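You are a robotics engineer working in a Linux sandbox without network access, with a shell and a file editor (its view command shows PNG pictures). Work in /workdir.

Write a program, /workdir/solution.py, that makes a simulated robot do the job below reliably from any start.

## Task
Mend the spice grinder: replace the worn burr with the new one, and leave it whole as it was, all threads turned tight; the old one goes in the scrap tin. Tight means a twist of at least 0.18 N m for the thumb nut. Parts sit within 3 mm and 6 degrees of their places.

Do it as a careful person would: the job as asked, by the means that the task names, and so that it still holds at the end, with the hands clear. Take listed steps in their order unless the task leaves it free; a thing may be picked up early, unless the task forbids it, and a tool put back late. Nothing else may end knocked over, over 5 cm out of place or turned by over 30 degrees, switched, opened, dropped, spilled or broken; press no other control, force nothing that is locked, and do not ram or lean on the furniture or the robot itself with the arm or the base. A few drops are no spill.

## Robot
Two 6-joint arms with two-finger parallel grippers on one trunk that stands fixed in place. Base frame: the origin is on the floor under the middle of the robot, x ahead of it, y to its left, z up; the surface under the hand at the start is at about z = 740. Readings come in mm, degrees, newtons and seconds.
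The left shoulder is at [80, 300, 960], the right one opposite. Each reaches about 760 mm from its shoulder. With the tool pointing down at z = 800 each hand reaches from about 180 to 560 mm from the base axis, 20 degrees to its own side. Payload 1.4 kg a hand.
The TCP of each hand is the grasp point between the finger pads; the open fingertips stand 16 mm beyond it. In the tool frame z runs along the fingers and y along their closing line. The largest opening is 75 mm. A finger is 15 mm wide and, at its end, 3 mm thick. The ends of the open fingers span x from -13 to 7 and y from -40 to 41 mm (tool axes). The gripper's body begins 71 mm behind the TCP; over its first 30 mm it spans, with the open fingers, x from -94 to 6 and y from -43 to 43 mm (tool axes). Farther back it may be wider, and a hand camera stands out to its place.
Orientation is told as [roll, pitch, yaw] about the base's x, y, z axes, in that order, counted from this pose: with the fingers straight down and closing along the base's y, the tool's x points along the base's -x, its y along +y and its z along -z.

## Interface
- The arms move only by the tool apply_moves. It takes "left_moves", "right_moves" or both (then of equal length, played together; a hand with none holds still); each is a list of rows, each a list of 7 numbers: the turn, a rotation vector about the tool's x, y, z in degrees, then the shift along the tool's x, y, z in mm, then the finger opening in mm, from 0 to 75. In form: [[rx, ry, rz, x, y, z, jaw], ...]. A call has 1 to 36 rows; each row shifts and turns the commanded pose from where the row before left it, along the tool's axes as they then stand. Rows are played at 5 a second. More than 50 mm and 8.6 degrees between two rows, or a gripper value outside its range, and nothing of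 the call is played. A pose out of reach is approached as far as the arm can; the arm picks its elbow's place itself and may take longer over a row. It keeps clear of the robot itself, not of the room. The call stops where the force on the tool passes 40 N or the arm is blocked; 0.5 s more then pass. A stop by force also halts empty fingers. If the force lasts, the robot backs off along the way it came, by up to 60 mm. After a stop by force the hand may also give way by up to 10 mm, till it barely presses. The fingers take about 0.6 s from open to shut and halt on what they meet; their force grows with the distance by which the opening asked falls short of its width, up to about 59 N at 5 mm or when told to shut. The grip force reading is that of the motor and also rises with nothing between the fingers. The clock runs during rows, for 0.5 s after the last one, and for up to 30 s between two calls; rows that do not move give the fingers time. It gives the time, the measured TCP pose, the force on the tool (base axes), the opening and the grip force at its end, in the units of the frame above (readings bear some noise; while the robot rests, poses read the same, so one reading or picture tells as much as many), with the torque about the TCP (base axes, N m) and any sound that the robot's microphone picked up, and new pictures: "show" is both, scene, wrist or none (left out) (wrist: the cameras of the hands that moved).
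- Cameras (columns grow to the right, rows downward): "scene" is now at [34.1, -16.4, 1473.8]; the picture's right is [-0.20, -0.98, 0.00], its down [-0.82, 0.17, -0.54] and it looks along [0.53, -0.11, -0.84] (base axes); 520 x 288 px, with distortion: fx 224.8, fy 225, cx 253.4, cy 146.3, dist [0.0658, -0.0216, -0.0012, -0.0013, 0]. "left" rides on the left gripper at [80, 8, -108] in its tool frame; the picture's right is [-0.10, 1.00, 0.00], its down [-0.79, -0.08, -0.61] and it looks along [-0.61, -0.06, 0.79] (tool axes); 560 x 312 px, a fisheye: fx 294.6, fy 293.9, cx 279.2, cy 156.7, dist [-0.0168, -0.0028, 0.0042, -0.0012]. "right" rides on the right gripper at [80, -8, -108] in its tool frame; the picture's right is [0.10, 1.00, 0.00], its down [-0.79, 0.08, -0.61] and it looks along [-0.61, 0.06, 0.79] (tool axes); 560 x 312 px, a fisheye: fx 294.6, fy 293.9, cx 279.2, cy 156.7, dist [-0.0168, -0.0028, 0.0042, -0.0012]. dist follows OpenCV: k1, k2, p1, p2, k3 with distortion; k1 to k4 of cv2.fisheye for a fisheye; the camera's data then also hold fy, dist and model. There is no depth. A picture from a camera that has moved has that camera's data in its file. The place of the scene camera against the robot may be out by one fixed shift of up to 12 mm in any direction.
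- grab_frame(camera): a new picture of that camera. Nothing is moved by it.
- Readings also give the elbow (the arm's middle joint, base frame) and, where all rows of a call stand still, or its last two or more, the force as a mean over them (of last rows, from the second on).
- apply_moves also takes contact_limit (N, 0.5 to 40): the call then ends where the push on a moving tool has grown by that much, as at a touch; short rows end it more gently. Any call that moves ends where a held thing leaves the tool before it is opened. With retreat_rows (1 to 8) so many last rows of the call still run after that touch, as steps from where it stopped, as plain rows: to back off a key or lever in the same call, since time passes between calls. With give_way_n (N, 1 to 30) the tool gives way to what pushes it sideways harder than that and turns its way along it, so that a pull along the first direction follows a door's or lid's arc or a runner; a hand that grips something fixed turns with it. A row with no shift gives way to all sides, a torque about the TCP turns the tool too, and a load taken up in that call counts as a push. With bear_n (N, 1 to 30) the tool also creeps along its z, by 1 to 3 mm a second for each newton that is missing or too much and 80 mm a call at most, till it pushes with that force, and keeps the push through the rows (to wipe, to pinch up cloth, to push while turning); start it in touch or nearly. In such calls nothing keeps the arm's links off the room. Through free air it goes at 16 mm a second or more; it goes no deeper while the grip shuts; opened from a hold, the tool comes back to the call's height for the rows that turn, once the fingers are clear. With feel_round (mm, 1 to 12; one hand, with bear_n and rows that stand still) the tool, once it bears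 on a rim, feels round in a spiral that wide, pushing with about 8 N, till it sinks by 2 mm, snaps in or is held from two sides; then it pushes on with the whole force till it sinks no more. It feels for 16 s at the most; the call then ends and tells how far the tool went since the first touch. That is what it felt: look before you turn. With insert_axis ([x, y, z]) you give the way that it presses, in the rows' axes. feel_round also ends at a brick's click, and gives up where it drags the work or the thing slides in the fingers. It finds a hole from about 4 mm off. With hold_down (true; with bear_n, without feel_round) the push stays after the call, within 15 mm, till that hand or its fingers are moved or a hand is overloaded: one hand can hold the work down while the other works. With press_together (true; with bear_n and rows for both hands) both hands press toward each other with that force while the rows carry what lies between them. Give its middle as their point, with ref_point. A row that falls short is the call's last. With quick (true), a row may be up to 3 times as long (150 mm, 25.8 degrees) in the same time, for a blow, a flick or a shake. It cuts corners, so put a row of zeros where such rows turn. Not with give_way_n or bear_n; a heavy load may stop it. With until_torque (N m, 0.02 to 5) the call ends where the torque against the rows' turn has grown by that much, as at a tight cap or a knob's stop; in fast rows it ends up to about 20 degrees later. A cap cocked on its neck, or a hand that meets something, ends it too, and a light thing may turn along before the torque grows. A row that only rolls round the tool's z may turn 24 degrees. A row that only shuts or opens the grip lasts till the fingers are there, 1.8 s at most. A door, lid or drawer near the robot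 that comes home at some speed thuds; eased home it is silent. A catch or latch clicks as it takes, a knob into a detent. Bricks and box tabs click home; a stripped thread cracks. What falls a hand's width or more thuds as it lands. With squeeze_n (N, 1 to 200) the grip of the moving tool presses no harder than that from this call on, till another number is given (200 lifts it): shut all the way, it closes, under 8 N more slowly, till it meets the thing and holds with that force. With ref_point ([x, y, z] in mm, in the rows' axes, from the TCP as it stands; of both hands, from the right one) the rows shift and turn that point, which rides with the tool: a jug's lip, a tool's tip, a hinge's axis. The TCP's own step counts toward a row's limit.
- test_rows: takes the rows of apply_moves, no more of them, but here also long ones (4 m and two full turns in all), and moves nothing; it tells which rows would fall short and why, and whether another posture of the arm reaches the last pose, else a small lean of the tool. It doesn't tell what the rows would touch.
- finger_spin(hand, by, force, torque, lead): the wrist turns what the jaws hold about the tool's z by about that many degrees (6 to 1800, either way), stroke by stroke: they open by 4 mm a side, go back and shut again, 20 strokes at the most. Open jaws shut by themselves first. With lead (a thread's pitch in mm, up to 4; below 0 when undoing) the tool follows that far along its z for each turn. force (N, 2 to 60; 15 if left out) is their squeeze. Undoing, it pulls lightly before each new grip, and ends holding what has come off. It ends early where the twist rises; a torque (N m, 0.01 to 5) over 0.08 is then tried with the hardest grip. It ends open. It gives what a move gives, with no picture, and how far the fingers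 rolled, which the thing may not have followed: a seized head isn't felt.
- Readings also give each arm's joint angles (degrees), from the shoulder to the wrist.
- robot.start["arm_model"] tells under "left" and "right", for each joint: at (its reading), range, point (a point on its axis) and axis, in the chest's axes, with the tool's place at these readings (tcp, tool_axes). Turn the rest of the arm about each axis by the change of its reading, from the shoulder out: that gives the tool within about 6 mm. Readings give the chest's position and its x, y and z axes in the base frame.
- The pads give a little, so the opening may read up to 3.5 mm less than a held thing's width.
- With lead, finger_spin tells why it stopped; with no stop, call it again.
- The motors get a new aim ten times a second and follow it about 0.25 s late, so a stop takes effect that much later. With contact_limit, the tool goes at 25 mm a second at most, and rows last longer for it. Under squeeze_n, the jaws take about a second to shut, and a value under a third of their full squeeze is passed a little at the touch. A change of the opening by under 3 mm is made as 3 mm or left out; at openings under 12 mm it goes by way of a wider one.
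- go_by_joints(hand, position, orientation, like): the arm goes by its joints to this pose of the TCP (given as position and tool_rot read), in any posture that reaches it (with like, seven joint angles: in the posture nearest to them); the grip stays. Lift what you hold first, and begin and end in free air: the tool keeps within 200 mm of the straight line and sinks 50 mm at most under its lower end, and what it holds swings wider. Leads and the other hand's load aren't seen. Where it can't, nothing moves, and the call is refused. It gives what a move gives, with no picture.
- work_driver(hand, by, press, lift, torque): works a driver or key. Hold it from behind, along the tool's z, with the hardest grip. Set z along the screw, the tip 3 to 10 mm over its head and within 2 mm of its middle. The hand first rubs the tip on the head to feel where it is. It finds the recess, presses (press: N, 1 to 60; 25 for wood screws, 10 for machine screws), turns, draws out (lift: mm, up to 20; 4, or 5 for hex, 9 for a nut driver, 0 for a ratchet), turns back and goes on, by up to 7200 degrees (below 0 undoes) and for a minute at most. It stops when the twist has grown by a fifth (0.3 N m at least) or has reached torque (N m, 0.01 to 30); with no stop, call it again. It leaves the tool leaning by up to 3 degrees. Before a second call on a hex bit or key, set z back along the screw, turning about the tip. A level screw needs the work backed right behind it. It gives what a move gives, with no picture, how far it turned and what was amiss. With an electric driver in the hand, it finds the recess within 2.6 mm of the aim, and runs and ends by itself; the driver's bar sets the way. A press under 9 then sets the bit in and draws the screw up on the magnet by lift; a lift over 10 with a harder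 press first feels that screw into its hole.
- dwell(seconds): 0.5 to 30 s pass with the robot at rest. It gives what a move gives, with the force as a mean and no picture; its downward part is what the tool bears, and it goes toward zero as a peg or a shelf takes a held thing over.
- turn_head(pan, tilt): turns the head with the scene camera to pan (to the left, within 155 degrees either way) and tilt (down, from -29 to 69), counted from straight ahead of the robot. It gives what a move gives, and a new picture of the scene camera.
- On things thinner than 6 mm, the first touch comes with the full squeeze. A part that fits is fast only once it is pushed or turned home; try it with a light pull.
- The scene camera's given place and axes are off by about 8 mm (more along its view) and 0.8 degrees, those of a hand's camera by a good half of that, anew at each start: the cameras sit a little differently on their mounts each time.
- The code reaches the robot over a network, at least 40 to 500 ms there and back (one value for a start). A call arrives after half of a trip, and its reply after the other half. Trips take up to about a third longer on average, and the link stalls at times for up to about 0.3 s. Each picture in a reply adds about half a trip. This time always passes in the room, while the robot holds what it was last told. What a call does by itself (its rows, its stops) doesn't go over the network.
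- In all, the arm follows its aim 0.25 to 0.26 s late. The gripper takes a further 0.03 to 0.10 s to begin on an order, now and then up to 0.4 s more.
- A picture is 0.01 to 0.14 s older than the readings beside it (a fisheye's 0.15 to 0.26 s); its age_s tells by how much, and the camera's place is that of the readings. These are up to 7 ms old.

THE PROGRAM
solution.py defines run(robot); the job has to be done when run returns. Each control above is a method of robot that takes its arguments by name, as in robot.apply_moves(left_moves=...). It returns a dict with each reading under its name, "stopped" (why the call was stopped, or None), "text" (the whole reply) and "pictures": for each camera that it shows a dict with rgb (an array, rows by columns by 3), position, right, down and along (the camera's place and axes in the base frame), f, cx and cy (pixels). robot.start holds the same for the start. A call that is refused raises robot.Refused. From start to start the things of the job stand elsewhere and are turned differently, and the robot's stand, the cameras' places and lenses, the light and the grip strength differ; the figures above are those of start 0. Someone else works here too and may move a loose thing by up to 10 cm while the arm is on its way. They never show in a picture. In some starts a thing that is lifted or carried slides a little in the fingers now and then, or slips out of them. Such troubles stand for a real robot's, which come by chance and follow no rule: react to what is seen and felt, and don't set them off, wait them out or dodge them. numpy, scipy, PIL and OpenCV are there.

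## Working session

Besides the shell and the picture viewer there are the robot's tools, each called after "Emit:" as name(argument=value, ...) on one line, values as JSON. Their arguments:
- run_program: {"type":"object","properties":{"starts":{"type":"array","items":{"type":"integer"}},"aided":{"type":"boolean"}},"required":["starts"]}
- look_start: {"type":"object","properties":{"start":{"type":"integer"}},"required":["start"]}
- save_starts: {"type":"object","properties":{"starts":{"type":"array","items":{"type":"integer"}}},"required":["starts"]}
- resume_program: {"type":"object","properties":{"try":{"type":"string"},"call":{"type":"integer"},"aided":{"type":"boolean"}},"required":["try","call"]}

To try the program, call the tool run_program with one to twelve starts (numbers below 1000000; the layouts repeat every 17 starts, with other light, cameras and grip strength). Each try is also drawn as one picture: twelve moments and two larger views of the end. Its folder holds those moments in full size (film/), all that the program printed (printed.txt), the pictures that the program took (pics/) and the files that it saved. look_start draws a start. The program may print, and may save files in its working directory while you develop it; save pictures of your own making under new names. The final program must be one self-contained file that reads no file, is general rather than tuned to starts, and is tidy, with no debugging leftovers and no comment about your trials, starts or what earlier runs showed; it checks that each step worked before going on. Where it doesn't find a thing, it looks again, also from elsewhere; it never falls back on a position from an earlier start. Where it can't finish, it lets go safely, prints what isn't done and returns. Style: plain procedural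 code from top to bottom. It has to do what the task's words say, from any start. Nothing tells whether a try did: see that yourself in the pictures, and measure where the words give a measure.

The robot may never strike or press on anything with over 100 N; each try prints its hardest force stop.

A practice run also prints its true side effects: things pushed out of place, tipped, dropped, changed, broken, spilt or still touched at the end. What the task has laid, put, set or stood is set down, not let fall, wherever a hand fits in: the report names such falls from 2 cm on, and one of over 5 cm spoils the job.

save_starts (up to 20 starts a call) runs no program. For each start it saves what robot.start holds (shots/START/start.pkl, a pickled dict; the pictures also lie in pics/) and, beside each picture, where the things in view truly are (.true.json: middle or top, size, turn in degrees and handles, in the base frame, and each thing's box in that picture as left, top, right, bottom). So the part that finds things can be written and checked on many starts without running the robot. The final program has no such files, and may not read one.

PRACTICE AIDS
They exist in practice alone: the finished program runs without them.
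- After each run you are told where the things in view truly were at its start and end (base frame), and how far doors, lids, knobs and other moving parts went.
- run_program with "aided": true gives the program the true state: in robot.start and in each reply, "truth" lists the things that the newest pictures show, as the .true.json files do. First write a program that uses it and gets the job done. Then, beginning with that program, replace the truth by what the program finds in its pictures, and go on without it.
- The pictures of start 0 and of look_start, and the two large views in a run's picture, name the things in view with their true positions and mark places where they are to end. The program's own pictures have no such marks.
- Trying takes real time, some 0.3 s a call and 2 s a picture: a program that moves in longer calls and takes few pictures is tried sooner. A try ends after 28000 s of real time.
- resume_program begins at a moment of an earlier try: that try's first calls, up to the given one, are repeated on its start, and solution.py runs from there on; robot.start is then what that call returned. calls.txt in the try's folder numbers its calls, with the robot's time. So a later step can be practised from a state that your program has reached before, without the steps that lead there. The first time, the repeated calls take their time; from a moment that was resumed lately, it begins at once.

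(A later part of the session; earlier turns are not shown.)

```bash
cd /workdir; sed -n 481,920p builds/cand.py
```

```text
        step = min(options, key=lambda option: option[0])[1]
        way = np.sign(step)
        slack = np.where(way == -arm.side, 1.35 * friction(arm.q), slack)
        arm.side = np.where(way == 0, arm.side, way)
        play(arm, [forward(arm.hand, backward(arm.hand, arm.aim) + 0.9 * step + way * slack)], 2)
        slack = np.where((way != 0) & (way * (arm.q - before) < 0.3 * np.abs(step)), 0.12, 0)


# ---------------------------------- The shapes of the hand and of the things ----------------------------------

TABLE = 740.0
SEAT = {"worn burr": 72.0, "new burr": 72.0, "ring": 72.0, "hopper": 78.0, "crank": 152.0, "nut": 166.0}
SHAFT_TOP = 176.0
PAD = np.array([1.0, 0.0, 11.0])


def finger(side, slider):
    tip = [(7.1, 0, 16), (7.1, 2.8, 16), (-5.5, 0, 16.3), (-5.5, 2, 16.3)]
    middle = [(7.1, 0, -9.7), (7.1, 7, -9.7), (-24.1, 0, -9.7), (-24.1, 2, -9.7)]
    root = [(7.1, 0, -51.4), (7.1, 23.9, -51.4), (-51, 0, -51.4), (-51, 2, -51.4)]
    mount = [(x, y, z) for x in (7.2, -60) for y in (0, 25) for z in (-51, -72)]
    pieces = [(tip + middle, DARK), (middle + root, DARK), (mount, None)]
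    if slider:
        pieces.append(([(x, y, z) for x in (7, -20) for y in (-34.7, 20.6) for z in (-62.6, -75)], DARK))
    return [solid(np.array(points) * [1, side, 1], colour, False) for points, colour in pieces]


FINGERS = {1: finger(1, False), -1: finger(-1, True)}
PALM = [block((-94, -45, -130), (6, 45, -71.5), None), block((-62, -45, -72), (-22, 45, -61), None)]
WRIST_AND_CAMERA = [block((-90, -45, -260), (2, 45, -130), None), block((62, -30, -150), (108, 14, -112), None)]


def shifted(piece, by):
    planes = piece["planes"].copy()
    planes[:, 3] -= planes[:, :3] @ by
    return dict(piece, planes=planes, **{key: piece[key] + by for key in ("a", "b", "middle", "faces")})


def gripper(width):
    return PALM + [shifted(piece, np.array([0, side * width / 2, 0])) for side in FINGERS for piece in FINGERS[side]]


def hole(radius, z):
    """The mouth of a bore in the top of a part at that height, or in its underside at zero."""
    return lathe([(radius, z - 0.2), (radius, z + 0.05)] if z else [(radius, -0.05), (radius, 0.2)], BORE, creases=False)


def burr(colour):
    return [lathe([(16.6, 0), (16.6, 10), (9.4, 23.7)], colour, creases=False), hole(5.9, 23.7), hole(5.9, 0)]


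SQUARE = [(a * half, b * half, z) for half, z in ((3.9, 151.7), (3.9, 163), (2.75, 165.5)) for a in (-1, 1) for b in (-1, 1)]
BASE = [block((-62, -62, 2.4), (62, 62, 14.4), GREEN, 4),
        block((-49.6, -49.6, 13.4), (49.6, 49.6, 64.4), OTHER, creases=False),
        block((-55.3, -55.3, 63.4), (55.3, 55.3, 72), GREEN, 4.1),
        lathe([(26.9, 72), (26.9, 77.5)], GREEN, creases=False),
        block((-8, -75, 15), (8, -50, 45), None),
        lathe([(5.45, 72), (5.45, 151.7)], STEEL, creases=False, sides=24),
        solid(np.array(SQUARE), STEEL, False),
        lathe([(2.7, 164.5), (2.7, SHAFT_TOP)], STEEL, creases=False, sides=24)]
BASE += [lathe([(3.8, 72), (3.5, 73)], BRASS, (x, y), False, 16) for x in (-42.5, 42.5) for y in (-42.5, 42.5)]
SHAPE = {
    "nut": [lathe([(7.6, 0), (7.6, 6)], BRASS, creases=False), lathe([(12.8, 5), (12.8, 17)], BRASS),
            hole(3.3, 17), hole(3.3, 0)],
    "crank": [block((-10.8, -10.8, 0), (10.8, 10.8, 14.1), GREEN),
              block((5, -5.9, 0.2), (75.8, 5.9, 5.8), GREEN, 1.5),
              lathe([(6, 5.8), (10.8, 22), (11.5, 27), (11.2, 32), (9.5, 34.8), (6.5, 36)], None, (68.5, 0), False, 24)],
    "hopper": [lathe([(26.85, -0.5), (26.85, 25.8)], BRASS, creases=False),
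               lathe([(26.85, 25.8), (45, 55.9)], BRASS),
               lathe([(9.6, 42), (9.6, 74.1)], BRASS), hole(41.7, 55.9)],
    "ring": [lathe([(22.8, 0), (22.8, 28.5)], OTHER, creases=False),
             lathe([(22.8, 28.5), (21.7, 29.8)], STEEL, creases=False), hole(18.1, 29.8), hole(18.1, 0),
             lathe([(13, 21), (13, 22)], None)],
    "worn burr": burr(DARK),
    "new burr": burr(WHITE),
    "tin": [block((-53, -43, 0), (53, 43, 4), RED)]
           + [block((x - 1.2, -43, 0), (x + 1.2, 43, 28), RED) for x in (-53.8, 53.8)]
           + [block((-53, y - 1.2, 0), (53, y + 1.2, 28), RED) for y in (-43.8, 43.8)],
    "board": [block((-50, -55, 0), (50, 55, 10), PALE)]}

FLOOR = {"board": 10.0, "tin": 4.0}
# The tilts at which a round part can lie on a table, and the same for the crank as turns about its x and y.
RESTS = {"nut": (0, 90, 180), "ring": (0, 90), "hopper": (0, 72, 153), "crank": (0, 90, 180),
         "worn burr": (0, 118, 90, 180, 28), "new burr": (0, 118, 90, 180, 28)}
CRANK_RESTS = ((0, 0), (90, 0), (-90, 0), (180, -15))


def raised(T, by):
    return frame([0, 0, by]) @ T


def seated(name):
    return [shifted(piece, np.array([0, 0, SEAT[name]])) for piece in SHAPE[name]]


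def corners(solids):
    return np.unique(np.vstack([s["faces"].reshape(-1, 3) for s in solids]), axis=0)


def skin(solids, spacing=12):
    """Points spread over the faces of the solids, with all their corners."""
    count = int(100 / spacing)
    shares = np.array([(i, j, count - i - j) for i in range(count + 1) for j in range(count + 1 - i)]) / count
    points = (shares @ np.vstack([s["faces"] for s in solids])).reshape(-1, 3)
    return np.vstack([corners(solids), points[np.unique((points / spacing).round(), axis=0, return_index=True)[1]]])


def clearance(points, things):
    """About how far the points stay from the things, each a list of solids with its pose."""
    least = 100.0
    for solids, T in things:
        local = apply(inv(T), points)
        for s in solids:
            near = local[np.linalg.norm(local - s["middle"], axis=1) < s["radius"] + least]
            if len(near):
                least = min(least, (near @ s["planes"][:, :3].T + s["planes"][:, 3]).max(1).min())
    return least


# -------------------------------------- Finding things by their colours ---------------------------------------

# Brightness, red against green and green against blue, as logarithms against the table's: mean and spread.
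HUES = {GREEN: ((-0.55, -0.48, -0.2), (0.4, 0.11, 0.09)), BRASS: ((-0.45, 0.03, 0.55), (0.45, 0.13, 0.2)),
        STEEL: ((-0.2, -0.21, -0.17), (0.4, 0.06, 0.06)), WHITE: ((0.43, -0.25, -0.24), (0.3, 0.05, 0.055)),
        DARK: ((-0.9, 0.02, 0.0), (0.25, 0.08, 0.08)), RED: ((-0.4, 0.78, -0.13), (0.35, 0.2, 0.1)),
        PALE: ((0.67, -0.22, -0.08), (0.14, 0.065, 0.06)), WOOD: ((-0.05, 0.0, 0.0), (0.25, 0.05, 0.06))}
TABLE_GRID = np.stack(np.meshgrid(np.arange(220, 780, 5.0), np.arange(-760, 300, 5.0), TABLE, indexing="ij"), -1)[:, :, 0]


def pixels_of(view, points):
    """Where points of the room show in a view; those behind the camera land outside the picture."""
    X = apply(inv(view[1]), points)
    return np.where(X[..., 2:] > 5, project(view[0], X), -10)


def pick(image, uv):
    """The values of an image at these pixels, and zero outside it."""
    u, v = np.round(uv[..., 0]).astype(int), np.round(uv[..., 1]).astype(int)
    height, width = image.shape
    return image[v.clip(0, height - 1), u.clip(0, width - 1)] * ((u >= 0) & (u < width) & (v >= 0) & (v < height))


def paint(view, items, value):
    """An image of things in a view, each piece drawn over those before it with the value for its colour."""
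    image = np.zeros(view[0]["rgb"].shape[:2], np.uint8)
    for solids, T in items:
        for s in solids:
            X = apply(inv(view[1]) @ T, np.vstack([s["a"], s["b"], (s["a"] + s["b"]) / 2]))
            if (X[:, 2] > 5).any():
                outline_uv = project(view[0], X[X[:, 2] > 5]).round().astype(np.int32)
                cv2.fillConvexPoly(image, cv2.convexHull(outline_uv), value(s["colour"]))
    return image


def grown(mask, by):
    return cv2.dilate(mask.astype(np.uint8), cv2.getStructuringElement(cv2.MORPH_ELLIPSE, (2 * by + 1, 2 * by + 1))) > 0


def colours_of(shape):
    """The colours by which a shape is told from the rest."""
    colours = {s["colour"] for s in shape} & set(HUES)
    if PALE in colours:
        return {PALE, WHITE}
    return colours & {GREEN, BRASS} or ({STEEL, WHITE} if colours & {STEEL, WHITE} else colours)


def likeness(view, colours):
    """How much each pixel looks like one of the colours, and where neither the hand nor a known thing can mislead."""
    pic, hand, known = view[0], view[2][:1], view[2][1:]
    hand = grown(paint(view, hand, lambda colour: 1), 3)
    uv = pixels_of(view, TABLE_GRID[16:76, 30:190].reshape(-1, 3))
    uv = uv[pick(~hand & (paint(view, known, lambda colour: 1) == 0), uv)].round().astype(int)
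    logs = np.log(cv2.GaussianBlur(pic["rgb"].astype(np.float32), (0, 0), 0.8) + 10)
    if len(uv) < 20:
        return np.zeros(hand.shape), np.zeros_like(hand)
    hue = (logs - np.median(logs[uv[:, 1], uv[:, 0]], axis=0)) @ np.array([[1 / 3, 1 / 3, 1 / 3], [1, -1, 0], [0, 1, -1]]).T
    fits = {colour: np.exp(-0.5 * (((hue - mean) / spread) ** 2).sum(2)) for colour, (mean, spread) in HUES.items()}
    clear = ~hand & ~grown(paint(view, known, lambda colour: int(colour in colours or colour not in HUES)), 2)
    return sum(fits[colour] for colour in colours) / (sum(fits.values()) + 0.003) * clear, clear


def colour_match(shape, T, views, maps, shifts=np.zeros((1, 3))):
    """For each shift of the pose: how much more the shape's silhouette has its colours than the rim round it."""
    colours, total, seen = colours_of(shape), np.zeros(len(shifts)), 0.0
    for view, (like, clear) in zip(views, maps):
        drawn = paint(view, [([s for s in shape if s["colour"] != BORE], T)], lambda colour: 2 if colour in colours else 1)
        inside, rim = (np.argwhere(mask)[:, ::-1] for mask in (drawn == 2, grown(drawn, 4) & (drawn == 0)))
        if min(len(inside), len(rim)) > 20:
            way = pixels_of(view, T[:3, 3] + shifts) - pixels_of(view, T[:3, 3])
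            inside, rim = (uv[::len(uv) // 200 + 1] + way[:, None] for uv in (inside, rim))
            total += pick(like, inside).mean(1) - 0.7 * pick(like, rim).mean(1)
            seen += pick(clear, inside).mean()
    return total / max(seen, 0.4 * len(views) + 0.2)


def edge_match(shape, T, views):
    """A quick measure of how well the outline lies on edges, when it may slide by some pixels in each view."""
    slides = np.array([(u, v) for u in np.linspace(-9, 9, 13) for v in np.linspace(-9, 9, 13)])
    total, count = 0.0, 1
    for view in views:
        marks = visible(shape, T, view, 0.02)
        if (marks[:, 9] > 0).any():
            uv, _, normal = in_picture(marks[marks[:, 9] > 0], T, view)
            inner, outer = (sample(tones(view[0], 1.2), uv + slides[:, None] + side * normal) for side in (-1.5, 1.5))
            total, count = total + edge_strength(inner, outer).sum(1).max(), count + len(uv)
    return total / count


def likely_spots(shape, views, maps):
    """The places on the table where the views agree on a patch of the shape's colours and size, the best first."""
    size = np.ptp(corners(shape), axis=0)
    uvs = [pixels_of(view, TABLE_GRID + [0, 0, size[2] / 2]) for view in views]
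    like, clear = (sum(pick(pair[k], uv) for pair, uv in zip(maps, uvs)) for k in (0, 1))
    above, width = like / np.maximum(clear, min(len(views), 1.5)), size[:2].min() / 5
    patch = cv2.GaussianBlur(above, (0, 0), 0.3 * width) - cv2.GaussianBlur(above, (0, 0), 0.9 * width)
    peaks = np.flatnonzero((patch == cv2.dilate(patch, np.ones((7, 7)))) & (patch > 0.02))
    return list(TABLE_GRID.reshape(-1, 3)[peaks[np.argsort(-patch.ravel()[peaks])]])


def resting_turns(name):
    """The orientations in which a thing may be met."""
    yaws = [turn("z", yaw) for yaw in range(0, 360, 15)]
    if name == "crank":
        return [yaw @ turn("xy", rest) for rest in CRANK_RESTS for yaw in yaws]
    if name in RESTS:
        return [yaw @ turn("y", tilt) for tilt in RESTS[name] for yaw in (yaws if tilt % 180 else yaws[:1])]
    return yaws if name == "grinder" else yaws[:12]


def likely_poses(shape, turns, spots, views, maps):
    """Tries the shape in each orientation round each spot, and gives the poses that promise most."""
    points, tried = corners(shape), []
    steps = np.linspace(-1, 1, 13) * (12 + 0.15 * np.ptp(points, axis=0).max())
    shifts = np.array([(x, y, 0) for x in steps for y in steps])
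    for spot in spots:
        placed = []
        for R in turns:
            low, high = (points @ R.T).min(0), (points @ R.T).max(0)
            T = frame(spot - [(low[0] + high[0]) / 2, (low[1] + high[1]) / 2, low[2]], R)
            match = colour_match(shape, T, views, maps, shifts)
            if match.max() > 0.05:
                T = frame(shifts[match.argmax()]) @ T
                placed.append((match.max() * edge_match(shape, T, views) ** 2, T))
        tried += [(promise * 0.8 ** rank, T) for rank, (promise, T) in enumerate(sorted(placed, key=lambda one: -one[0]))]
    return [T for promise, T in sorted(tried, key=lambda one: -one[0])[:12]]


def best_pose(shape, trials, views, maps):
    """Fits the shape to the views from each of these poses. Gives the pose that fits best, and how well from 0 to 1."""
    fits = [(np.eye(4), 0.0)]
    for T in trials:
        pivot = apply(T, corners(shape).mean(0))
        T = refine(shape, T, doubt([4, 4, 2], [3, 3, 8]), views, pivot)[0]
        counts = [len(visible(shape, T, view)) for view in views]
        share = sum(count * refine(shape, T, doubt(2.5, 1), [view], pivot)[1] for view, count in zip(views, counts)) / (sum(counts) + 1)
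        fits.append((T, np.sqrt(share * max(colour_match(shape, T, views, maps)[0], 0))))
    return max(fits, key=lambda fit: fit[1])


# ------------------------------------------ Clear ways for the hand -------------------------------------------

def tool_at(p, pitch, yaw):
    """The tool's pose with the closing line level and the fingers leaning ahead by pitch."""
    return frame(p, turn("z", yaw) @ turn("y", -pitch) @ DOWN)


def wrapped(angle):
    return (angle + 180) % 360 - 180


def heading(v):
    return np.degrees(np.arctan2(v[1], v[0]))


def bearing(arm, p):
    return heading(p - shoulder(arm.hand)[1])


def distance(arm, p):
    return apart(p, shoulder(arm.hand)[1])


def apart(p, q):
    return np.linalg.norm((p - q)[:2])


def polar(arm, radius, angle, z):
    base = shoulder(arm.hand)[1]
    return np.array([base[0], base[1], z]) + turn("z", angle) @ [radius, 0, 0]


def yaw_of(T):
    return heading(T[:3, 1]) - 90


def tilt_of(T):
    return np.degrees(np.arccos(np.clip(T[2, 2], -1, 1)))


def upright(T):
    return frame(T[:3, 3], turn("z", yaw_of(T)))


def facing(arm, p, pitch, side, back, height):
    """A pose of the tool that far before and above a point, turned by side from the arm's bearing to it."""
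    yaw = bearing(arm, p) + side
    return tool_at(p + turn("z", yaw) @ [-back, 0, height], pitch, yaw)


def grinder_shape(bench, without=()):
    return BASE + [piece for name in bench.fitted if name not in without for piece in seated(name)]


def things(bench, without=()):
    """All that is known to stand on the table, as solids with their poses."""
    loose = [(SHAPE[name], T) for name, T in bench.places.items() if name not in without]
    return loose + ([] if bench.grinder is None or "grinder" in without else [(grinder_shape(bench, without), bench.grinder)])


@lru_cache
def hand_skin(width):
    return np.vstack([skin(gripper(width) + WRIST_AND_CAMERA), skin([s for s in gripper(width) if s["colour"]], 5)])


@lru_cache
def part_skin(name):
    return skin(SHAPE[name], 8)


def hand_points(arm):
    """Points on the hand and on what it holds, in the tool's frame."""
    points = hand_skin(round(max(arm.jaw, arm.width)))
    return np.vstack([points, apply(arm.grip, part_skin(arm.held))]) if arm.held else points


def room(points, T, others):
    """How far the points of the hand at this pose stay from the table and from the other things."""
    placed = apply(T, points)
    return min(placed[:, 2].min() - TABLE, clearance(placed, others))


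def is_free(arm, bench, poses, margin, spare=3):
    """Whether the hand can take all these poses with that much room round it, and so many degrees to spare."""
    points, others = hand_points(arm), things(bench)
    return all(reachable(arm, T, spare) for T in poses) and all(room(points, T, others) > margin for T in poses)


def by_joints(arm, A, B):
    """Poses from A to B on the way along which all joints turn evenly."""
    a, b = readings_for(arm, A), readings_for(arm, B)
    count = int((np.abs(b - a) / [4, 4, 5, 6, 6, 7]).max()) + 1
    return [tool_pose(arm, a + (b - a) * k / count) for k in range(1, count + 1)]


def way_out(arm, T, level, radius):
    """Poses from T up to that level, as far as the arm reaches, and then back to that distance from its base.

    Fingers that point down or back lean ahead on the way where the wrist needs it."""
    way = [T]
    while True:
        T = way[-1]
        ahead, aside, _ = turn("z", bearing(arm, T[:3, 3])).T
        up, back = raised(T, 20), frame(-20 * ahead) @ T
        leaning = moved(T, np.array([0, 0, 12, *(-7 * aside)]), T[:3, 3])
        if T[2, 3] < level and reachable(arm, up, 4):
            way.append(up)
        elif T[2, 3] < level and T[:3, 2] @ ahead < 0.2 and reachable(arm, leaning, 4):
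            way.append(leaning)
        elif (distance(arm, T[:3, 3]) > radius or not reachable(arm, T, 3)) and reachable(arm, back, 4):
            way.append(back)
        else:
            return way


def clear_way(arm, bench, goal):
    """Poses along the lowest way to a pose that stays clear of the things on the table, or None."""
    start = tool_pose(arm)
    far = abs(bearing(arm, goal[:3, 3]) - bearing(arm, start[:3, 3])) > 12
    points, others = hand_points(arm), things(bench)
    for margin, spare in ((20, 3), (10, 3), (5, -2)):
        for level in np.arange(min(start[2, 3], goal[2, 3]), 1080, 20):
            out, back = (way_out(arm, T, level, 490 if far else 800) for T in (start, goal))
            aloft = [tool_at(polar(arm, 330, bearing(arm, T[:3, 3]), level), 25, bearing(arm, T[:3, 3])) for T in (start, goal)]
            for via in ([], aloft) if level > 1000 else ([],):
                stops = [out[-1]] + via + [back[-1]]
                across = [T for A, B in zip(stops, stops[1:]) for T in by_joints(arm, A, B)]
                if is_free(arm, bench, across, margin, spare) and all(room(points, T, others) > 2 for T in out[2:] + back[2:]):
                    return out[1:] + across + back[::-1][1:]
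    return None


def travel(arm, bench, goal):
    if not reachable(arm, goal, 0):
        raise Trouble("a place is out of the arm's reach")
    way = clear_way(arm, bench, goal)
    if not way:
        raise Trouble("there is no clear way for the hand")
    follow(arm, way, 5)


# ------------------------------------ Looking at the grinder and its parts ------------------------------------

def look(arm):
    """A view from the hand's camera: the picture, the camera's true pose, and what hides part of it."""
    pic = arm.robot.grab_frame(camera=arm.hand)["pictures"][arm.hand]
    tool = tool_pose(arm)
    view = pic, tool @ arm.eye, [(gripper(arm.width), tool)] + ([(SHAPE[arm.held], tool @ arm.grip)] if arm.held else [])
    return view


def behind(view, others):
    """The view with more things that may hide what is looked for."""
    return view[0], view[1], view[2] + others


def look_from(arm, bench, goals):
    """A view from the first of these poses that is free, as a list that is empty where none is."""
    for goal in goals:
        way = promising(arm, goal, 3) and is_free(arm, bench, [goal], 15) and clear_way(arm, bench, goal)
        if way:
            follow(arm, way, 5)
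            return [look(arm)]
    return []


def overview(arm, bench, radius, angles, pitches=(0, 8, 16, 30), heights=(1010, 980)):
    """Views of the table from high above."""
    return [view for angle in angles
            for view in look_from(arm, bench, [tool_at(polar(arm, radius, angle, z), pitch, angle)
                                               for pitch in pitches for z in heights])]


def close_views(arm, bench, p):
    """Views of a point from near by, from the left, the right and the front."""
    stances = ((22, 45, 70), (35, 70, 60), (45, 95, 55), (-12, -5, 65), (22, 70, 130), (-28, -25, 55), (40, 130, 130))
    return [view for side in (-40, 40, 0)
            for view in look_from(arm, bench, [facing(arm, p, pitch, share * side, back, height)
                                               for pitch, back, height in stances for share in (1, 0.6)])]
```

```bash
cd /workdir; sed -n 921,1400p builds/cand.py
```

```text
def find_camera_mount(arm):
    """Finds how the hand's camera truly sits from where the fingers show in its pictures."""
    nominal, T, spread = arm.eye, np.eye(4), doubt([6, 4, 7], 0.3)
    for arm.jaw, fit in ((75, search), (20, refine), (48, refine)):
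        play(arm, [], 4)
        T, share, spread = fit(gripper(arm.width), T, spread, [(look(arm)[0], nominal, [])], nominal[:3, 3])
    if share < 0.4:
        raise Trouble("the fingers cannot be made out")
    arm.eye, arm.jaw = inv(T) @ nominal, 75


def fit_arm(arm, sightings, grinder):
    """Fits the errors of the arm's readings and the grinder's place to where the camera saw the grinder."""
    home = backward(arm.hand, tool_at(polar(arm, 320, 0, 880), 0, 0))

    def unpack(x):
        arm.offset = x[:6]
        arm.shift = forward(arm.hand, home)[:3, 3] - forward(arm.hand, home + x[:6])[:3, 3] + x[6:9]
        return frame([x[9], x[10], TABLE], turn("z", x[11]))

    def misses(x):
        place, out = unpack(x), [x[:9] / [0.7, 1, 1, 4, 3, 3, 3, 3, 8]]
        for q, seen, weight in sightings:
            tool = tool_pose(arm, q)
            step = gap(place, tool @ seen)
            step[:3] += np.cross(np.radians(step[3:]), tool[:3, 3] - place[:3, 3])
            out.append(weight @ step)
        return np.concatenate(out)

    start = np.concatenate([arm.offset, np.zeros(3), grinder[:2, 3], [yaw_of(grinder)]])
    fit = least_squares(misses, start, loss="soft_l1", f_scale=2)
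    return unpack(fit.x)


SURVEY = [(25, 0, 60, 250), (30, -45, 30, 225), (30, 45, 30, 225), (15, 0, 20, 235), (45, 0, 70, 200),
          (45, 35, 115, 110), (30, 0, 130, 90), (45, -35, 115, 110), (25, -35, 130, 100)]


def survey(arm, bench):
    """Looks at the grinder from several sides to learn its place and the errors of the arm's readings."""
    shape, sightings, misses = grinder_shape(bench, ["crank"]), [], 0
    for stance in SURVEY:
        for view in look_from(arm, bench, [facing(arm, bench.grinder[:3, 3], *stance)]):
            tool = tool_pose(arm)
            seen, share, spread = search(shape, bench.grinder, doubt(4, 1.5) if sightings else doubt(12, 3.5), [view], tool[:3, 3])
            if share < 0.48:
                misses += 1
                continue
            if not sightings and "crank" in bench.fitted:
                seen = max(quarter_turns(seen), key=lambda G: edge_count(seated("crank"), G, behind(view, [(shape, seen)])))
                bench.grinder = on_table(seen)
            sightings.append((arm.q, inv(tool) @ seen, np.linalg.cholesky(inv(spread + doubt(0.5, 0.15))).T))
            bench.grinder = fit_arm(arm, sightings, bench.grinder)
        if misses > 1:
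            return False
    return len(sightings) > 2


def quarter_turns(T):
    return [T @ frame(R=turn("z", angle)) for angle in (0, 90, 180, 270)]


def edge_count(shape, T, view):
    """How many points of the shape's outline lie on edges near that pose."""
    return refine(shape, T, doubt(1, 1.5), [view])[1] * len(visible(shape, T, view))


def on_table(T):
    return frame([T[0, 3], T[1, 3], TABLE], turn("z", yaw_of(T)))


def middle(name, T):
    points = apply(T, corners(SHAPE[name]))
    return (points.min(0) + points.max(0)) / 2


def behind_grinder(bench, p):
    """Whether a place is as far back as the leaflet stands, with its misleading pictures of the parts."""
    by_holder = any(apart(p, bench.places[name][:3, 3]) < 70 for name in FLOOR if name in bench.places)
    return bench.grinder is not None and p[0] > bench.grinder[0, 3] + 95 and not by_holder


def recognise(bench, name, views, guess=None, ruled_out=()):
    """Looks for a thing in the views, near a guessed pose or all over the table. Gives its pose and how well it fits."""
    if not views:
        return np.eye(4), 0.0
    shape = grinder_shape(bench) if name == "grinder" else SHAPE[name]
    near = None if guess is None else middle(name, guess)
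    views = [behind(view, things(bench, [name])) for view in views]
    maps = [likeness(view, colours_of(shape)) for view in views]
    spots = [p for p in likely_spots(shape, views, maps) if all(apart(p, other) > 30 for other in ruled_out)]
    if near is None:
        spots = [p for p in spots if not behind_grinder(bench, p)][:4] + [p for p in spots if behind_grinder(bench, p)][:2]
    else:
        spots = [p for p in spots if apart(p, near) < 60][:2] + [np.array([near[0], near[1], TABLE])]
    if name in SEAT:
        spots += [p + [0, 0, FLOOR[under]] for p in spots for under in FLOOR
                  if under in bench.places and apart(p, bench.places[under][:3, 3]) < 95]
        ledges = [(40, 72)] + [(12, 102)] * (name == "nut" and bench.fitted[-1:] == ["ring"])
        tops = apply(bench.grinder, [(0, 0, SEAT[name])] + [(x, y, z) for r, z in ledges for x in (-r, r) for y in (-r, r)])
        spots += [p for p in tops if near is None or apart(p, near) < 70]
    trials = likely_poses(shape, resting_turns(name), spots, views, maps) + [guess] * (guess is not None)
    T, fit = best_pose(shape, trials, views, maps)
    return (T if name in SEAT else on_table(T)), fit


def find_grinder(arm, bench):
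    """Finds the grinder, and with it the errors of the arm's readings."""
    before = bench.grinder
    for radius, angles in ((280, (-12, 12, 32)), (250, (-30, 0, 22, 45)), (340, (40, 20, 0, -20))):
        views = overview(arm, bench, radius, angles)
        T, fit = max((recognise(bench, "grinder", [view]) for view in views), key=lambda found: found[1], default=(None, 0))
        if fit > 0.45:
            bench.grinder = T if before is None else min(quarter_turns(T), key=lambda G: abs(gap(G, before)[5]))
            if survey(arm, bench):
                return
    raise Trouble("the grinder is not to be found")


def seat_pose(grinder, name):
    return upright(grinder @ frame([0, 0, SEAT[name]]))


def keep_place(bench, name, T):
    """Keeps a loose thing's pose; that of a round part which still stands, with the turn that it last had."""
    turned = bench.yaws[name] - yaw_of(T) if name in bench.yaws and tilt_of(T) < 9 else 0
    bench.places[name] = T @ frame(R=turn("z", turned))


def note(bench, name, T):
    """Keeps where a thing was seen: in its seat on the grinder, or loose."""
    off = gap(T, seat_pose(bench.grinder, name)) if name in SEAT else np.full(6, np.inf)
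    if np.linalg.norm(off[:2]) < 9 and -4 < off[2] < (14 if name == "nut" else 3) and (name == "nut" or tilt_of(T) < 9):
        bench.fitted.append(name)
    else:
        keep_place(bench, name, T)


def waist_edge(T, view):
    """Above zero where the ring's narrow waist shows through its mouth at this pose, below zero where it fails to."""
    T = refine(SHAPE["ring"], T, doubt(2.5, 1), [view])[0]
    eye = apply(inv(T), view[1][:3, 3])
    circles = np.array([corners(SHAPE["ring"][-1:]) * [k, k, 1] for k in np.linspace(0.8, 1.2, 9)])
    at_mouth = circles + (eye - circles) * (8.3 / (eye[2] - 21.5) if eye[2] > 21.5 else 21.5 / (21.5 - eye[2]))
    circles = circles[:, (np.hypot(at_mouth[..., 0], at_mouth[..., 1]) < 16.8).all(0)]
    if circles.shape[1] < 8:
        return 0.0
    across = sample(tones(view[0], 0.6), pixels_of(view, apply(T, circles)))
    return edge_strength(across[:-4], across[4:]).mean(1).max() - 0.67


def dark_bore(T, view):
    """How much darker than its rim the place of the bore shows in the upper face of a nut that stands so."""
    T = search(SHAPE["nut"], T, doubt([4, 4, 3], 1), [view], None, 1500, 3)[0]
    circles = np.array([[turn("z", angle) @ [radius, 0, 17 * (T[2, 2] > 0)] for angle in range(0, 360, 30)]
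                        for radius in (1.2, 5.6)])
    bore, rim = np.log(sample(tones(view[0], 0.6), pixels_of(view, apply(T, circles)))[..., 0] + 10)
    return np.percentile(rim, 25) - bore.mean()


def way_up(name, T, views, sign):
    """For a part with much the same outline either way up: the one of its two poses that a sign speaks for."""
    both = T, T @ frame([0, 0, corners(SHAPE[name])[:, 2].max()], turn("x", 180))
    return max(both, key=lambda P: sum(sign(P, view) for view in views))


def look_for(arm, bench, name, views):
    """Goes close to the places where a thing seems to show in views from above. Tells whether it was at one of them."""
    ruled_out = []
    for _ in range(3):
        T, fit = recognise(bench, name, views, None, ruled_out)
        ruled_out.append(middle(name, T))
        if fit > (0.56 if behind_grinder(bench, ruled_out[-1]) else 0.25):
            supposed = SimpleNamespace(grinder=bench.grinder, fitted=bench.fitted, places={**bench.places, name: T})
            near = close_views(arm, supposed, ruled_out[-1])
            T, fit = recognise(bench, name, near, T)
            if fit > 0.45:
                note(bench, name, way_up(name, T, near, dark_bore) if name == "nut" and abs(T[2, 2]) > 0.7 else T)
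                if name == "ring" and name in bench.places:
                    keep_place(bench, name, way_up(name, T, near, waist_edge))
                return True
    return False


def find_lost(arm, bench):
    """Looks for all things whose place is not known. A nut that shows nowhere is taken to lie in the hopper."""
    if "grinder" in bench.lost:
        find_grinder(arm, bench)
        bench.lost.remove("grinder")
    table_edge = 275, (-22, 0, 22), (-14, -10, -6), (945,)
    for sweep in ((310, (40, 15, -10, -32)), (250, (-40, -15, 10, 35)), (350, (48, 28, 5, -20, -42)), table_edge):
        views = overview(arm, bench, *sweep) if bench.lost else []
        for name in list(bench.lost):
            if look_for(arm, bench, name, views):
                bench.lost.remove(name)
    if bench.lost == ["nut"] and bench.pourings < 4:
        bench.lost, bench.nut_in_hopper = [], True
    if bench.lost:
        raise Trouble("not to be found: " + ", ".join(bench.lost))


def fit_or_search(shape, T, near, far, views, pivot=None):
    """Fits a pose close to the belief, or farther from it where that matches clearly better."""
    close = refine(shape, T, near, views, pivot)
    wide = search(shape, T, far, views, pivot, 2000, 3)
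    return (wide if wide[1] > 1.1 * close[1] + 0.04 else close)[:2]


def see_grinder(arm, bench, view):
    """Where the grinder shows in this view, if it is in sight. Its crank and nut have play, and only count as hiding it."""
    loose = [name for name in ("crank", "nut") if name in bench.fitted]
    view = behind(view, [(seated(name), bench.grinder) for name in loose] + things(bench, ["grinder"]))
    shape = grinder_shape(bench, loose)
    if (visible(shape, bench.grinder, view)[:, 9] > 0).sum() < 12:
        return bench.grinder
    T, share = fit_or_search(shape, bench.grinder, doubt(1.5, 0.4), doubt(4, 1.2), [view], tool_pose(arm)[:3, 3])
    if share < 0.35 or apart(T[:3, 3], bench.grinder[:3, 3]) > 8:
        raise Trouble("the grinder is not where it was", "grinder")
    return T


def see_on_shaft(arm, bench, name, height=0):
    """Sees a part that is on the shaft about that high over its seat. Gives the seat, and how the part lies against it."""
    pic, camera, hiding = look(arm)
    view, fitted = (pic, camera, hiding[:1]), [part for part in bench.fitted if part != name]
    rest = SimpleNamespace(grinder=bench.grinder, places=bench.places, fitted=fitted)
    rest.grinder = see_grinder(arm, rest, behind(view, [(seated(name), raised(bench.grinder, height))]))
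    seat, view = rest.grinder @ frame([0, 0, SEAT[name]]), behind(view, things(rest))
    near, far = doubt([0.5, 0.5, 1], [1.5, 1.5, 2]), doubt([0.7, 0.7, 5], [2, 2, 4])
    T, share = fit_or_search(SHAPE[name], raised(seat, height), near, far, [view])
    if share < 0.33 or gap(T, seat)[2] < -3:
        raise Trouble("the %s is not on the shaft" % name, name)
    return upright(seat), gap(T, seat)


def see_part(bench, name, view, least):
    """Fits a loose thing to a view and keeps its pose. At least that share of its outline has to show."""
    view = behind(view, things(bench, [name]))
    T, share = fit_or_search(SHAPE[name], bench.places[name], doubt(1.5, [0.7, 0.7, 2]), doubt([5, 5, 2], [1.5, 1.5, 5]), [view])
    if share < least:
        raise Trouble("the %s is not where it was" % name, name)
    bench.places[name] = T
    return T


def spoke_turn(view, T):
    """By how many degrees the hopper's three spokes show turned from where they belong at its pose T, if that is clear."""
    angle, radius = np.meshgrid(np.radians(np.arange(360) + 28.5), np.arange(14, 31, 2.0), indexing="ij")
    points = np.stack([radius * np.cos(angle), radius * np.sin(angle), np.full(angle.shape, 48.3)], -1)
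    light = np.log(sample(tones(view[0], 0.6), pixels_of(view, apply(T, points)))[..., 0] + 10)
    ridge = np.minimum(light - np.roll(light, 7, 0), light - np.roll(light, -7, 0)).clip(0, 0.25)
    eye, points = apply(inv(T), view[1][:3, 3]), points.reshape(-1, 3)
    at_rim = points + (eye - points) * 7.6 / max(eye[2] - 48.3, 1)
    shown = (np.hypot(*at_rim[:, :2].T) < 40) & ~hidden(points, eye, SHAPE["hopper"][2:3])
    shown &= ~hidden(apply(T, points), view[1][:3, 3], view[2][0][0])
    votes = (ridge * shown.reshape(ridge.shape)).reshape(3, 120, -1).sum((0, 2))
    votes = sum(np.roll(votes, k) for k in range(-2, 3)) / 5
    rival = np.roll(votes, -votes.argmax())[15:-15].max()
    return votes.argmax() - 60 if votes.max() > max(1.0, 1.4 * rival) and abs(votes.argmax() - 60) > 4 else 0


def see_grip(arm, view):
    """Updates how the held part lies in the fingers."""
    shape, own = SHAPE[arm.held], (view[0], arm.eye, [(gripper(arm.width), np.eye(4))])
    T, share = fit_or_search(shape, arm.grip, doubt([0.8, 0.6, 0.8], 0.6), doubt([4, 1, 4], [1.5, 6, 1.5]), [own], PAD)
    if share < 0.35:
        T, share, _ = search(shape, arm.grip, doubt([8, 1, 8], [3, 20, 3]), [own], PAD)
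    if share > 0.3:
        arm.grip = T @ frame(R=turn("z", spoke_turn(own, T))) if arm.held == "hopper" else T


# ------------------------------------- Taking parts and setting them down -------------------------------------

SQUEEZE = 35
PITCHES = np.array([-40, -32, -24, -16, -8, 0, 10, 20, 30, 38, 46])
# How far the fingers lean against a part's axis on the shaft, so that the shaft's tip stays clear of the palm.
LEAN = {"nut": 30, "crank": 30, "hopper": 30, "ring": 45, "worn burr": 45, "new burr": 45}
# Where a part can be gripped, the best first: a point in its own frame, and its width there.
BURR_HOLDS = [((0, 0, 11.5), 32), ((0, 0, 14.3), 32), ((0, 0, 7), 32)]
HOLDS = {"nut": [((0, 0, 10.6), 25), ((0, 0, 13), 25), ((0, 0, 8), 25)],
         "crank": [((0, 0, 14.4), 21.6), ((0, 0, 16), 21.6), ((0, 0, 4), 21.6), ((68.5, 0, 27), 22.5)],
         "hopper": [((0, 0, 62), 19), ((0, 0, 14), 53.7)],
         "ring": [((0, 0, 18), 45)], "worn burr": BURR_HOLDS, "new burr": BURR_HOLDS}
# A round part on its side can also be gripped by its ends: its length, and how high over its axis.
END_HOLDS = {"nut": (17, 3), "ring": (29.8, 19), "worn burr": (23.7, 3), "new burr": (23.7, 3)}


def pad_at(p, pitch, yaw):
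    """The tool's pose that has the middle of its pads at a point."""
    return tool_at(p, pitch, yaw) @ frame(-PAD)


def lean_of(grip):
    return np.degrees(np.arctan2(-grip[0, 2], -grip[2, 2]))


def suits(name, lean):
    """Whether a part that is held at this lean can go on the shaft."""
    return -6 < wrapped(lean - LEAN[name]) < 12


def holds(arm):
    return abs(arm.width - arm.span) < 3.5


def close_on(arm, name, place, width, squeeze=SQUEEZE):
    grip = inv(tool_pose(arm)) @ place
    arm.jaw, arm.span, arm.empty_bias = 0, width, arm.bias.copy()
    play(arm, [], 1, squeeze_n=squeeze)
    if not holds(arm):
        raise Trouble("the fingers missed the %s" % name, name)
    if abs(grip[1, 3]) < 6:
        grip[1, 3] = 0
    arm.held, arm.grip = name, grip


def let_go(arm, spare=14):
    """Opens the fingers by that much, or by less where their backs meet something that they would drag along."""
    arm.bias = arm.empty_bias
    relax(arm)
    arm.jaw, arm.held = min(75, arm.span + spare), None
    play(arm, [], 2)
    if arm.width < arm.jaw - 2:
        arm.jaw = max(arm.width - 4, arm.span + 4)
        play(arm, [], 2)


def check_held(arm):
    """Makes sure that the part is still in the fingers, and sees how it lies there."""
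    if not holds(arm):
        raise Trouble("the %s has left the fingers" % arm.held)
    view = look(arm)
    see_grip(arm, view)
    return view


def forget(bench, name):
    """Marks a thing as one that has to be looked for. The turn of a round part is kept, as its outline does not tell it."""
    for thing in ["board", name] if name == "new burr" else [name]:
        place = bench.places.pop(thing, None)
        if place is not None and thing in ("ring", "hopper"):
            bench.yaws[thing] = yaw_of(place)
        bench.fitted = [part for part in bench.fitted if part != thing]
        bench.lost = [other for other in bench.lost if other != thing] + [thing]


def lift_height(bench, place):
    """How far a part has to go straight up to be clear of what it stands on or in."""
    x, y, z = place[:3, 3] - bench.grinder[:3, 3]
    return max(35, SHAFT_TOP + 12 - z) if np.hypot(x, y) < 25 else 35


def back_off(arm, bench):
    """Gets the hand up into free air after a mishap, with the part if it still holds one that is loose."""
    play(arm, [], 3)
    if arm.held and not holds(arm):
        forget(bench, arm.held)
    if arm.jaw == 0 and (arm.held is None or arm.held in bench.lost + bench.fitted):
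        let_go(arm, 22)
    lift = lift_height(bench, tool_pose(arm) @ arm.grip) if arm.held else 35
    follow(arm, way_out(arm, tool_pose(arm), min(tool_pose(arm)[2, 3] + lift, 1010), 800)[1:], free=False)
    if arm.held and "grinder" in bench.lost:
        set_down(arm, bench)


def hand_fits(arm, tool, opening, others, heights, margin):
    """Whether the hand can take this pose and those heights above it. The fingers may come nearer to things than the margin."""
    points, poses = hand_skin(opening), [raised(tool, z) for z in heights]
    fingers, body = points[points[:, 2] > -45], points[points[:, 2] <= -45]
    return (all(promising(arm, T, 4) for T in poses)
            and all(room(fingers, T, others) > 0.5 and room(body, T, others) > margin for T in poses))


def grip_stances(arm, bench, name, place):
    """The ways in which the hand can face a part that lies so: their cost, pitch, yaw and the holds that they allow."""
    toward, on_shaft, stances = bearing(arm, place[:3, 3]), lift_height(bench, place) > 35, []
    for yaw in heading(place[:3, 0]) + np.arange(0, 360, 90) if name == "crank" else toward + np.arange(-110, 111, 5):
        ahead, skew, up = turn("z", -yaw) @ place[:3, 2]
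        cost, tilt = 0.15 * abs(wrapped(yaw - toward)), np.degrees(np.arctan2(ahead, up))
        across, usable = np.sin(np.radians(heading(place[:3, 0]) - yaw)), abs(skew) < 0.14
        if name == "crank":
            cost, usable = cost + 30 * (across * crank_side(arm, bench) < 0.5), (abs(across) < 0.5) == (tilt_of(place) > 135)
        if usable:
            best = wrapped(LEAN[name] - tilt) + np.array([0, 5, 10, -4])
            for pitch in np.unique(np.clip(best if on_shaft else [*best, *PITCHES], PITCHES[0], PITCHES[-1])):
                misfit = abs(wrapped(pitch + tilt - LEAN[name])) + 20 * (not suits(name, pitch + tilt))
                stances.append((cost + 100 * abs(skew) + misfit, pitch, yaw, HOLDS[name]))
        elif name in END_HOLDS and abs(ahead) < 0.14 and abs(skew) > 0.85:
            length, over = END_HOLDS[name]
            stances += [(cost + 250 + abs(pitch - 20), pitch, yaw, [([0, 0, length / 2] + over * place[2, :3], length)]) for pitch in PITCHES]
    return stances


def choose_grip(arm, bench, name, place):
    """The handiest way to grip a part that lies so: its pose in the tool's frame, its width and the opening to come with.

    Gives None where the hand has no room."""
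    lift, others = lift_height(bench, place), things(bench, [name])
    if lift == 35 and clearance(apply(raised(place, 20), part_skin(name)), others) < -4:
        return None
    spares = (12,) if name in bench.fitted and "burr" in name else (22, 12)
    options = [(cost + 4 * rank + 3 * (spare < 22) - margin, pitch, yaw, hold, spare, margin)
               for cost, pitch, yaw, allowed in grip_stances(arm, bench, name, place) for rank, hold in enumerate(allowed)
               for spare in spares for margin in ((5,) if lift > 35 else (5, 16))]
    for cost, pitch, yaw, (point, width), spare, margin in sorted(options, key=lambda option: option[:3]):
        tool, opening = pad_at(apply(place, point), pitch, yaw), min(75, round(width + spare))
        if (hand_fits(arm, tool, opening, others, (0, 14, 28, lift), margin)
                and all(clearance(apply(raised(tool, z), hand_skin(opening)), [(SHAPE[name], place)]) > -3 for z in (0, 14))):
            return inv(tool) @ place, width, opening
    return None


def crank_side(arm, bench):
    """1 where the crank belongs to the left as the arm faces the grinder, -1 where to the right."""
    return np.sign(wrapped(yaw_of(bench.grinder) - bearing(arm, bench.grinder[:3, 3])))


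def pose_of(bench, name):
    if name in bench.fitted:
        return seat_pose(bench.grinder, name)
    return upright(bench.places[name]) if tilt_of(bench.places[name]) < 7 else bench.places[name]


def see_place(arm, bench, name, least):
    if name in bench.fitted:
        return seat_pose(see_grinder(arm, bench, look(arm)), name)
    see_part(bench, name, look(arm), least)
    return pose_of(bench, name)


def in_tin(bench, name):
    return name in bench.places and (np.abs(apply(inv(bench.places["tin"]), middle(name, bench.places[name]))) < [46, 36, 45]).all()


def make_room(arm, bench, name):
    """Sets aside the loose part that is most in the way of this one."""
    place = pose_of(bench, name)
    near = {other: apart(T[:3, 3], place[:3, 3]) for other, T in bench.places.items() if other in SEAT and other != name}
    for other in sorted(near, key=near.get):
        without = SimpleNamespace(grinder=bench.grinder, fitted=bench.fitted, places=dict(bench.places))
        del without.places[other]
        if choose_grip(arm, without, name, place) and choose_grip(arm, bench, other, pose_of(bench, other)):
            take(arm, bench, other)
            set_down(arm, bench, name)
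            raise Trouble("the %s had to be set aside" % other, name)
    raise Trouble("the %s lies out of reach" % name, name)


def take(arm, bench, name):
    """Grips a part, wherever it is, and lifts it clear."""
    place = pose_of(bench, name)
    grip, width, arm.jaw = choose_grip(arm, bench, name, place) or make_room(arm, bench, name)
    travel(arm, bench, raised(place @ inv(grip), 28))
    for height, least in ((8, 0.5 if name == "crank" else 0.36), (0, 0.3)):
        place = see_place(arm, bench, name, least)
        move(arm, raised(place @ inv(grip), height))
    settle(arm, place @ inv(grip), 0.8)
    close_on(arm, name, place if name in bench.fitted else see_place(arm, bench, name, 0.25), width)
    bench.places.pop(name, None)
    bench.fitted = [part for part in bench.fitted if part != name]
    lift = lift_height(bench, place)
    for height in [*np.linspace(0, lift, int(lift / 36) + 2)[1:], lift]:
        move(arm, raised(place @ inv(grip), height), 6, rest=2)
        if gap(tool_pose(arm) @ arm.grip, place)[2] < height - 26:
            move(arm, place @ inv(grip), 6, free=False)
            raise Trouble("the %s does not come up" % name, name)
    check_held(arm)


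def parking_spots(arm, bench, shunned):
    """Places on the table with their costs, the best well back from its edge and far from the shunned part."""
    spots, rightmost = [], bearing(arm, bench.places.get("board", bench.grinder)[:3, 3]) - 5
    for angle in np.arange(max(rightmost, -40), 58, 3):
        for radius in range(300, 510, 20):
            p = polar(arm, radius, angle, TABLE)
            away = p - bench.grinder[:3, 3]
            if p[0] > 330 and away[0] < 50 and np.linalg.norm(away) > 125:
                near = max(170 - apart(p, bench.places[shunned][:3, 3]), 0) if shunned in bench.places else 0
                spots.append((4 * (away[1] < 0) + 0.3 * near + 0.1 * max(400 - p[0], 0) - 0.05 * radius, p))
    return spots
```

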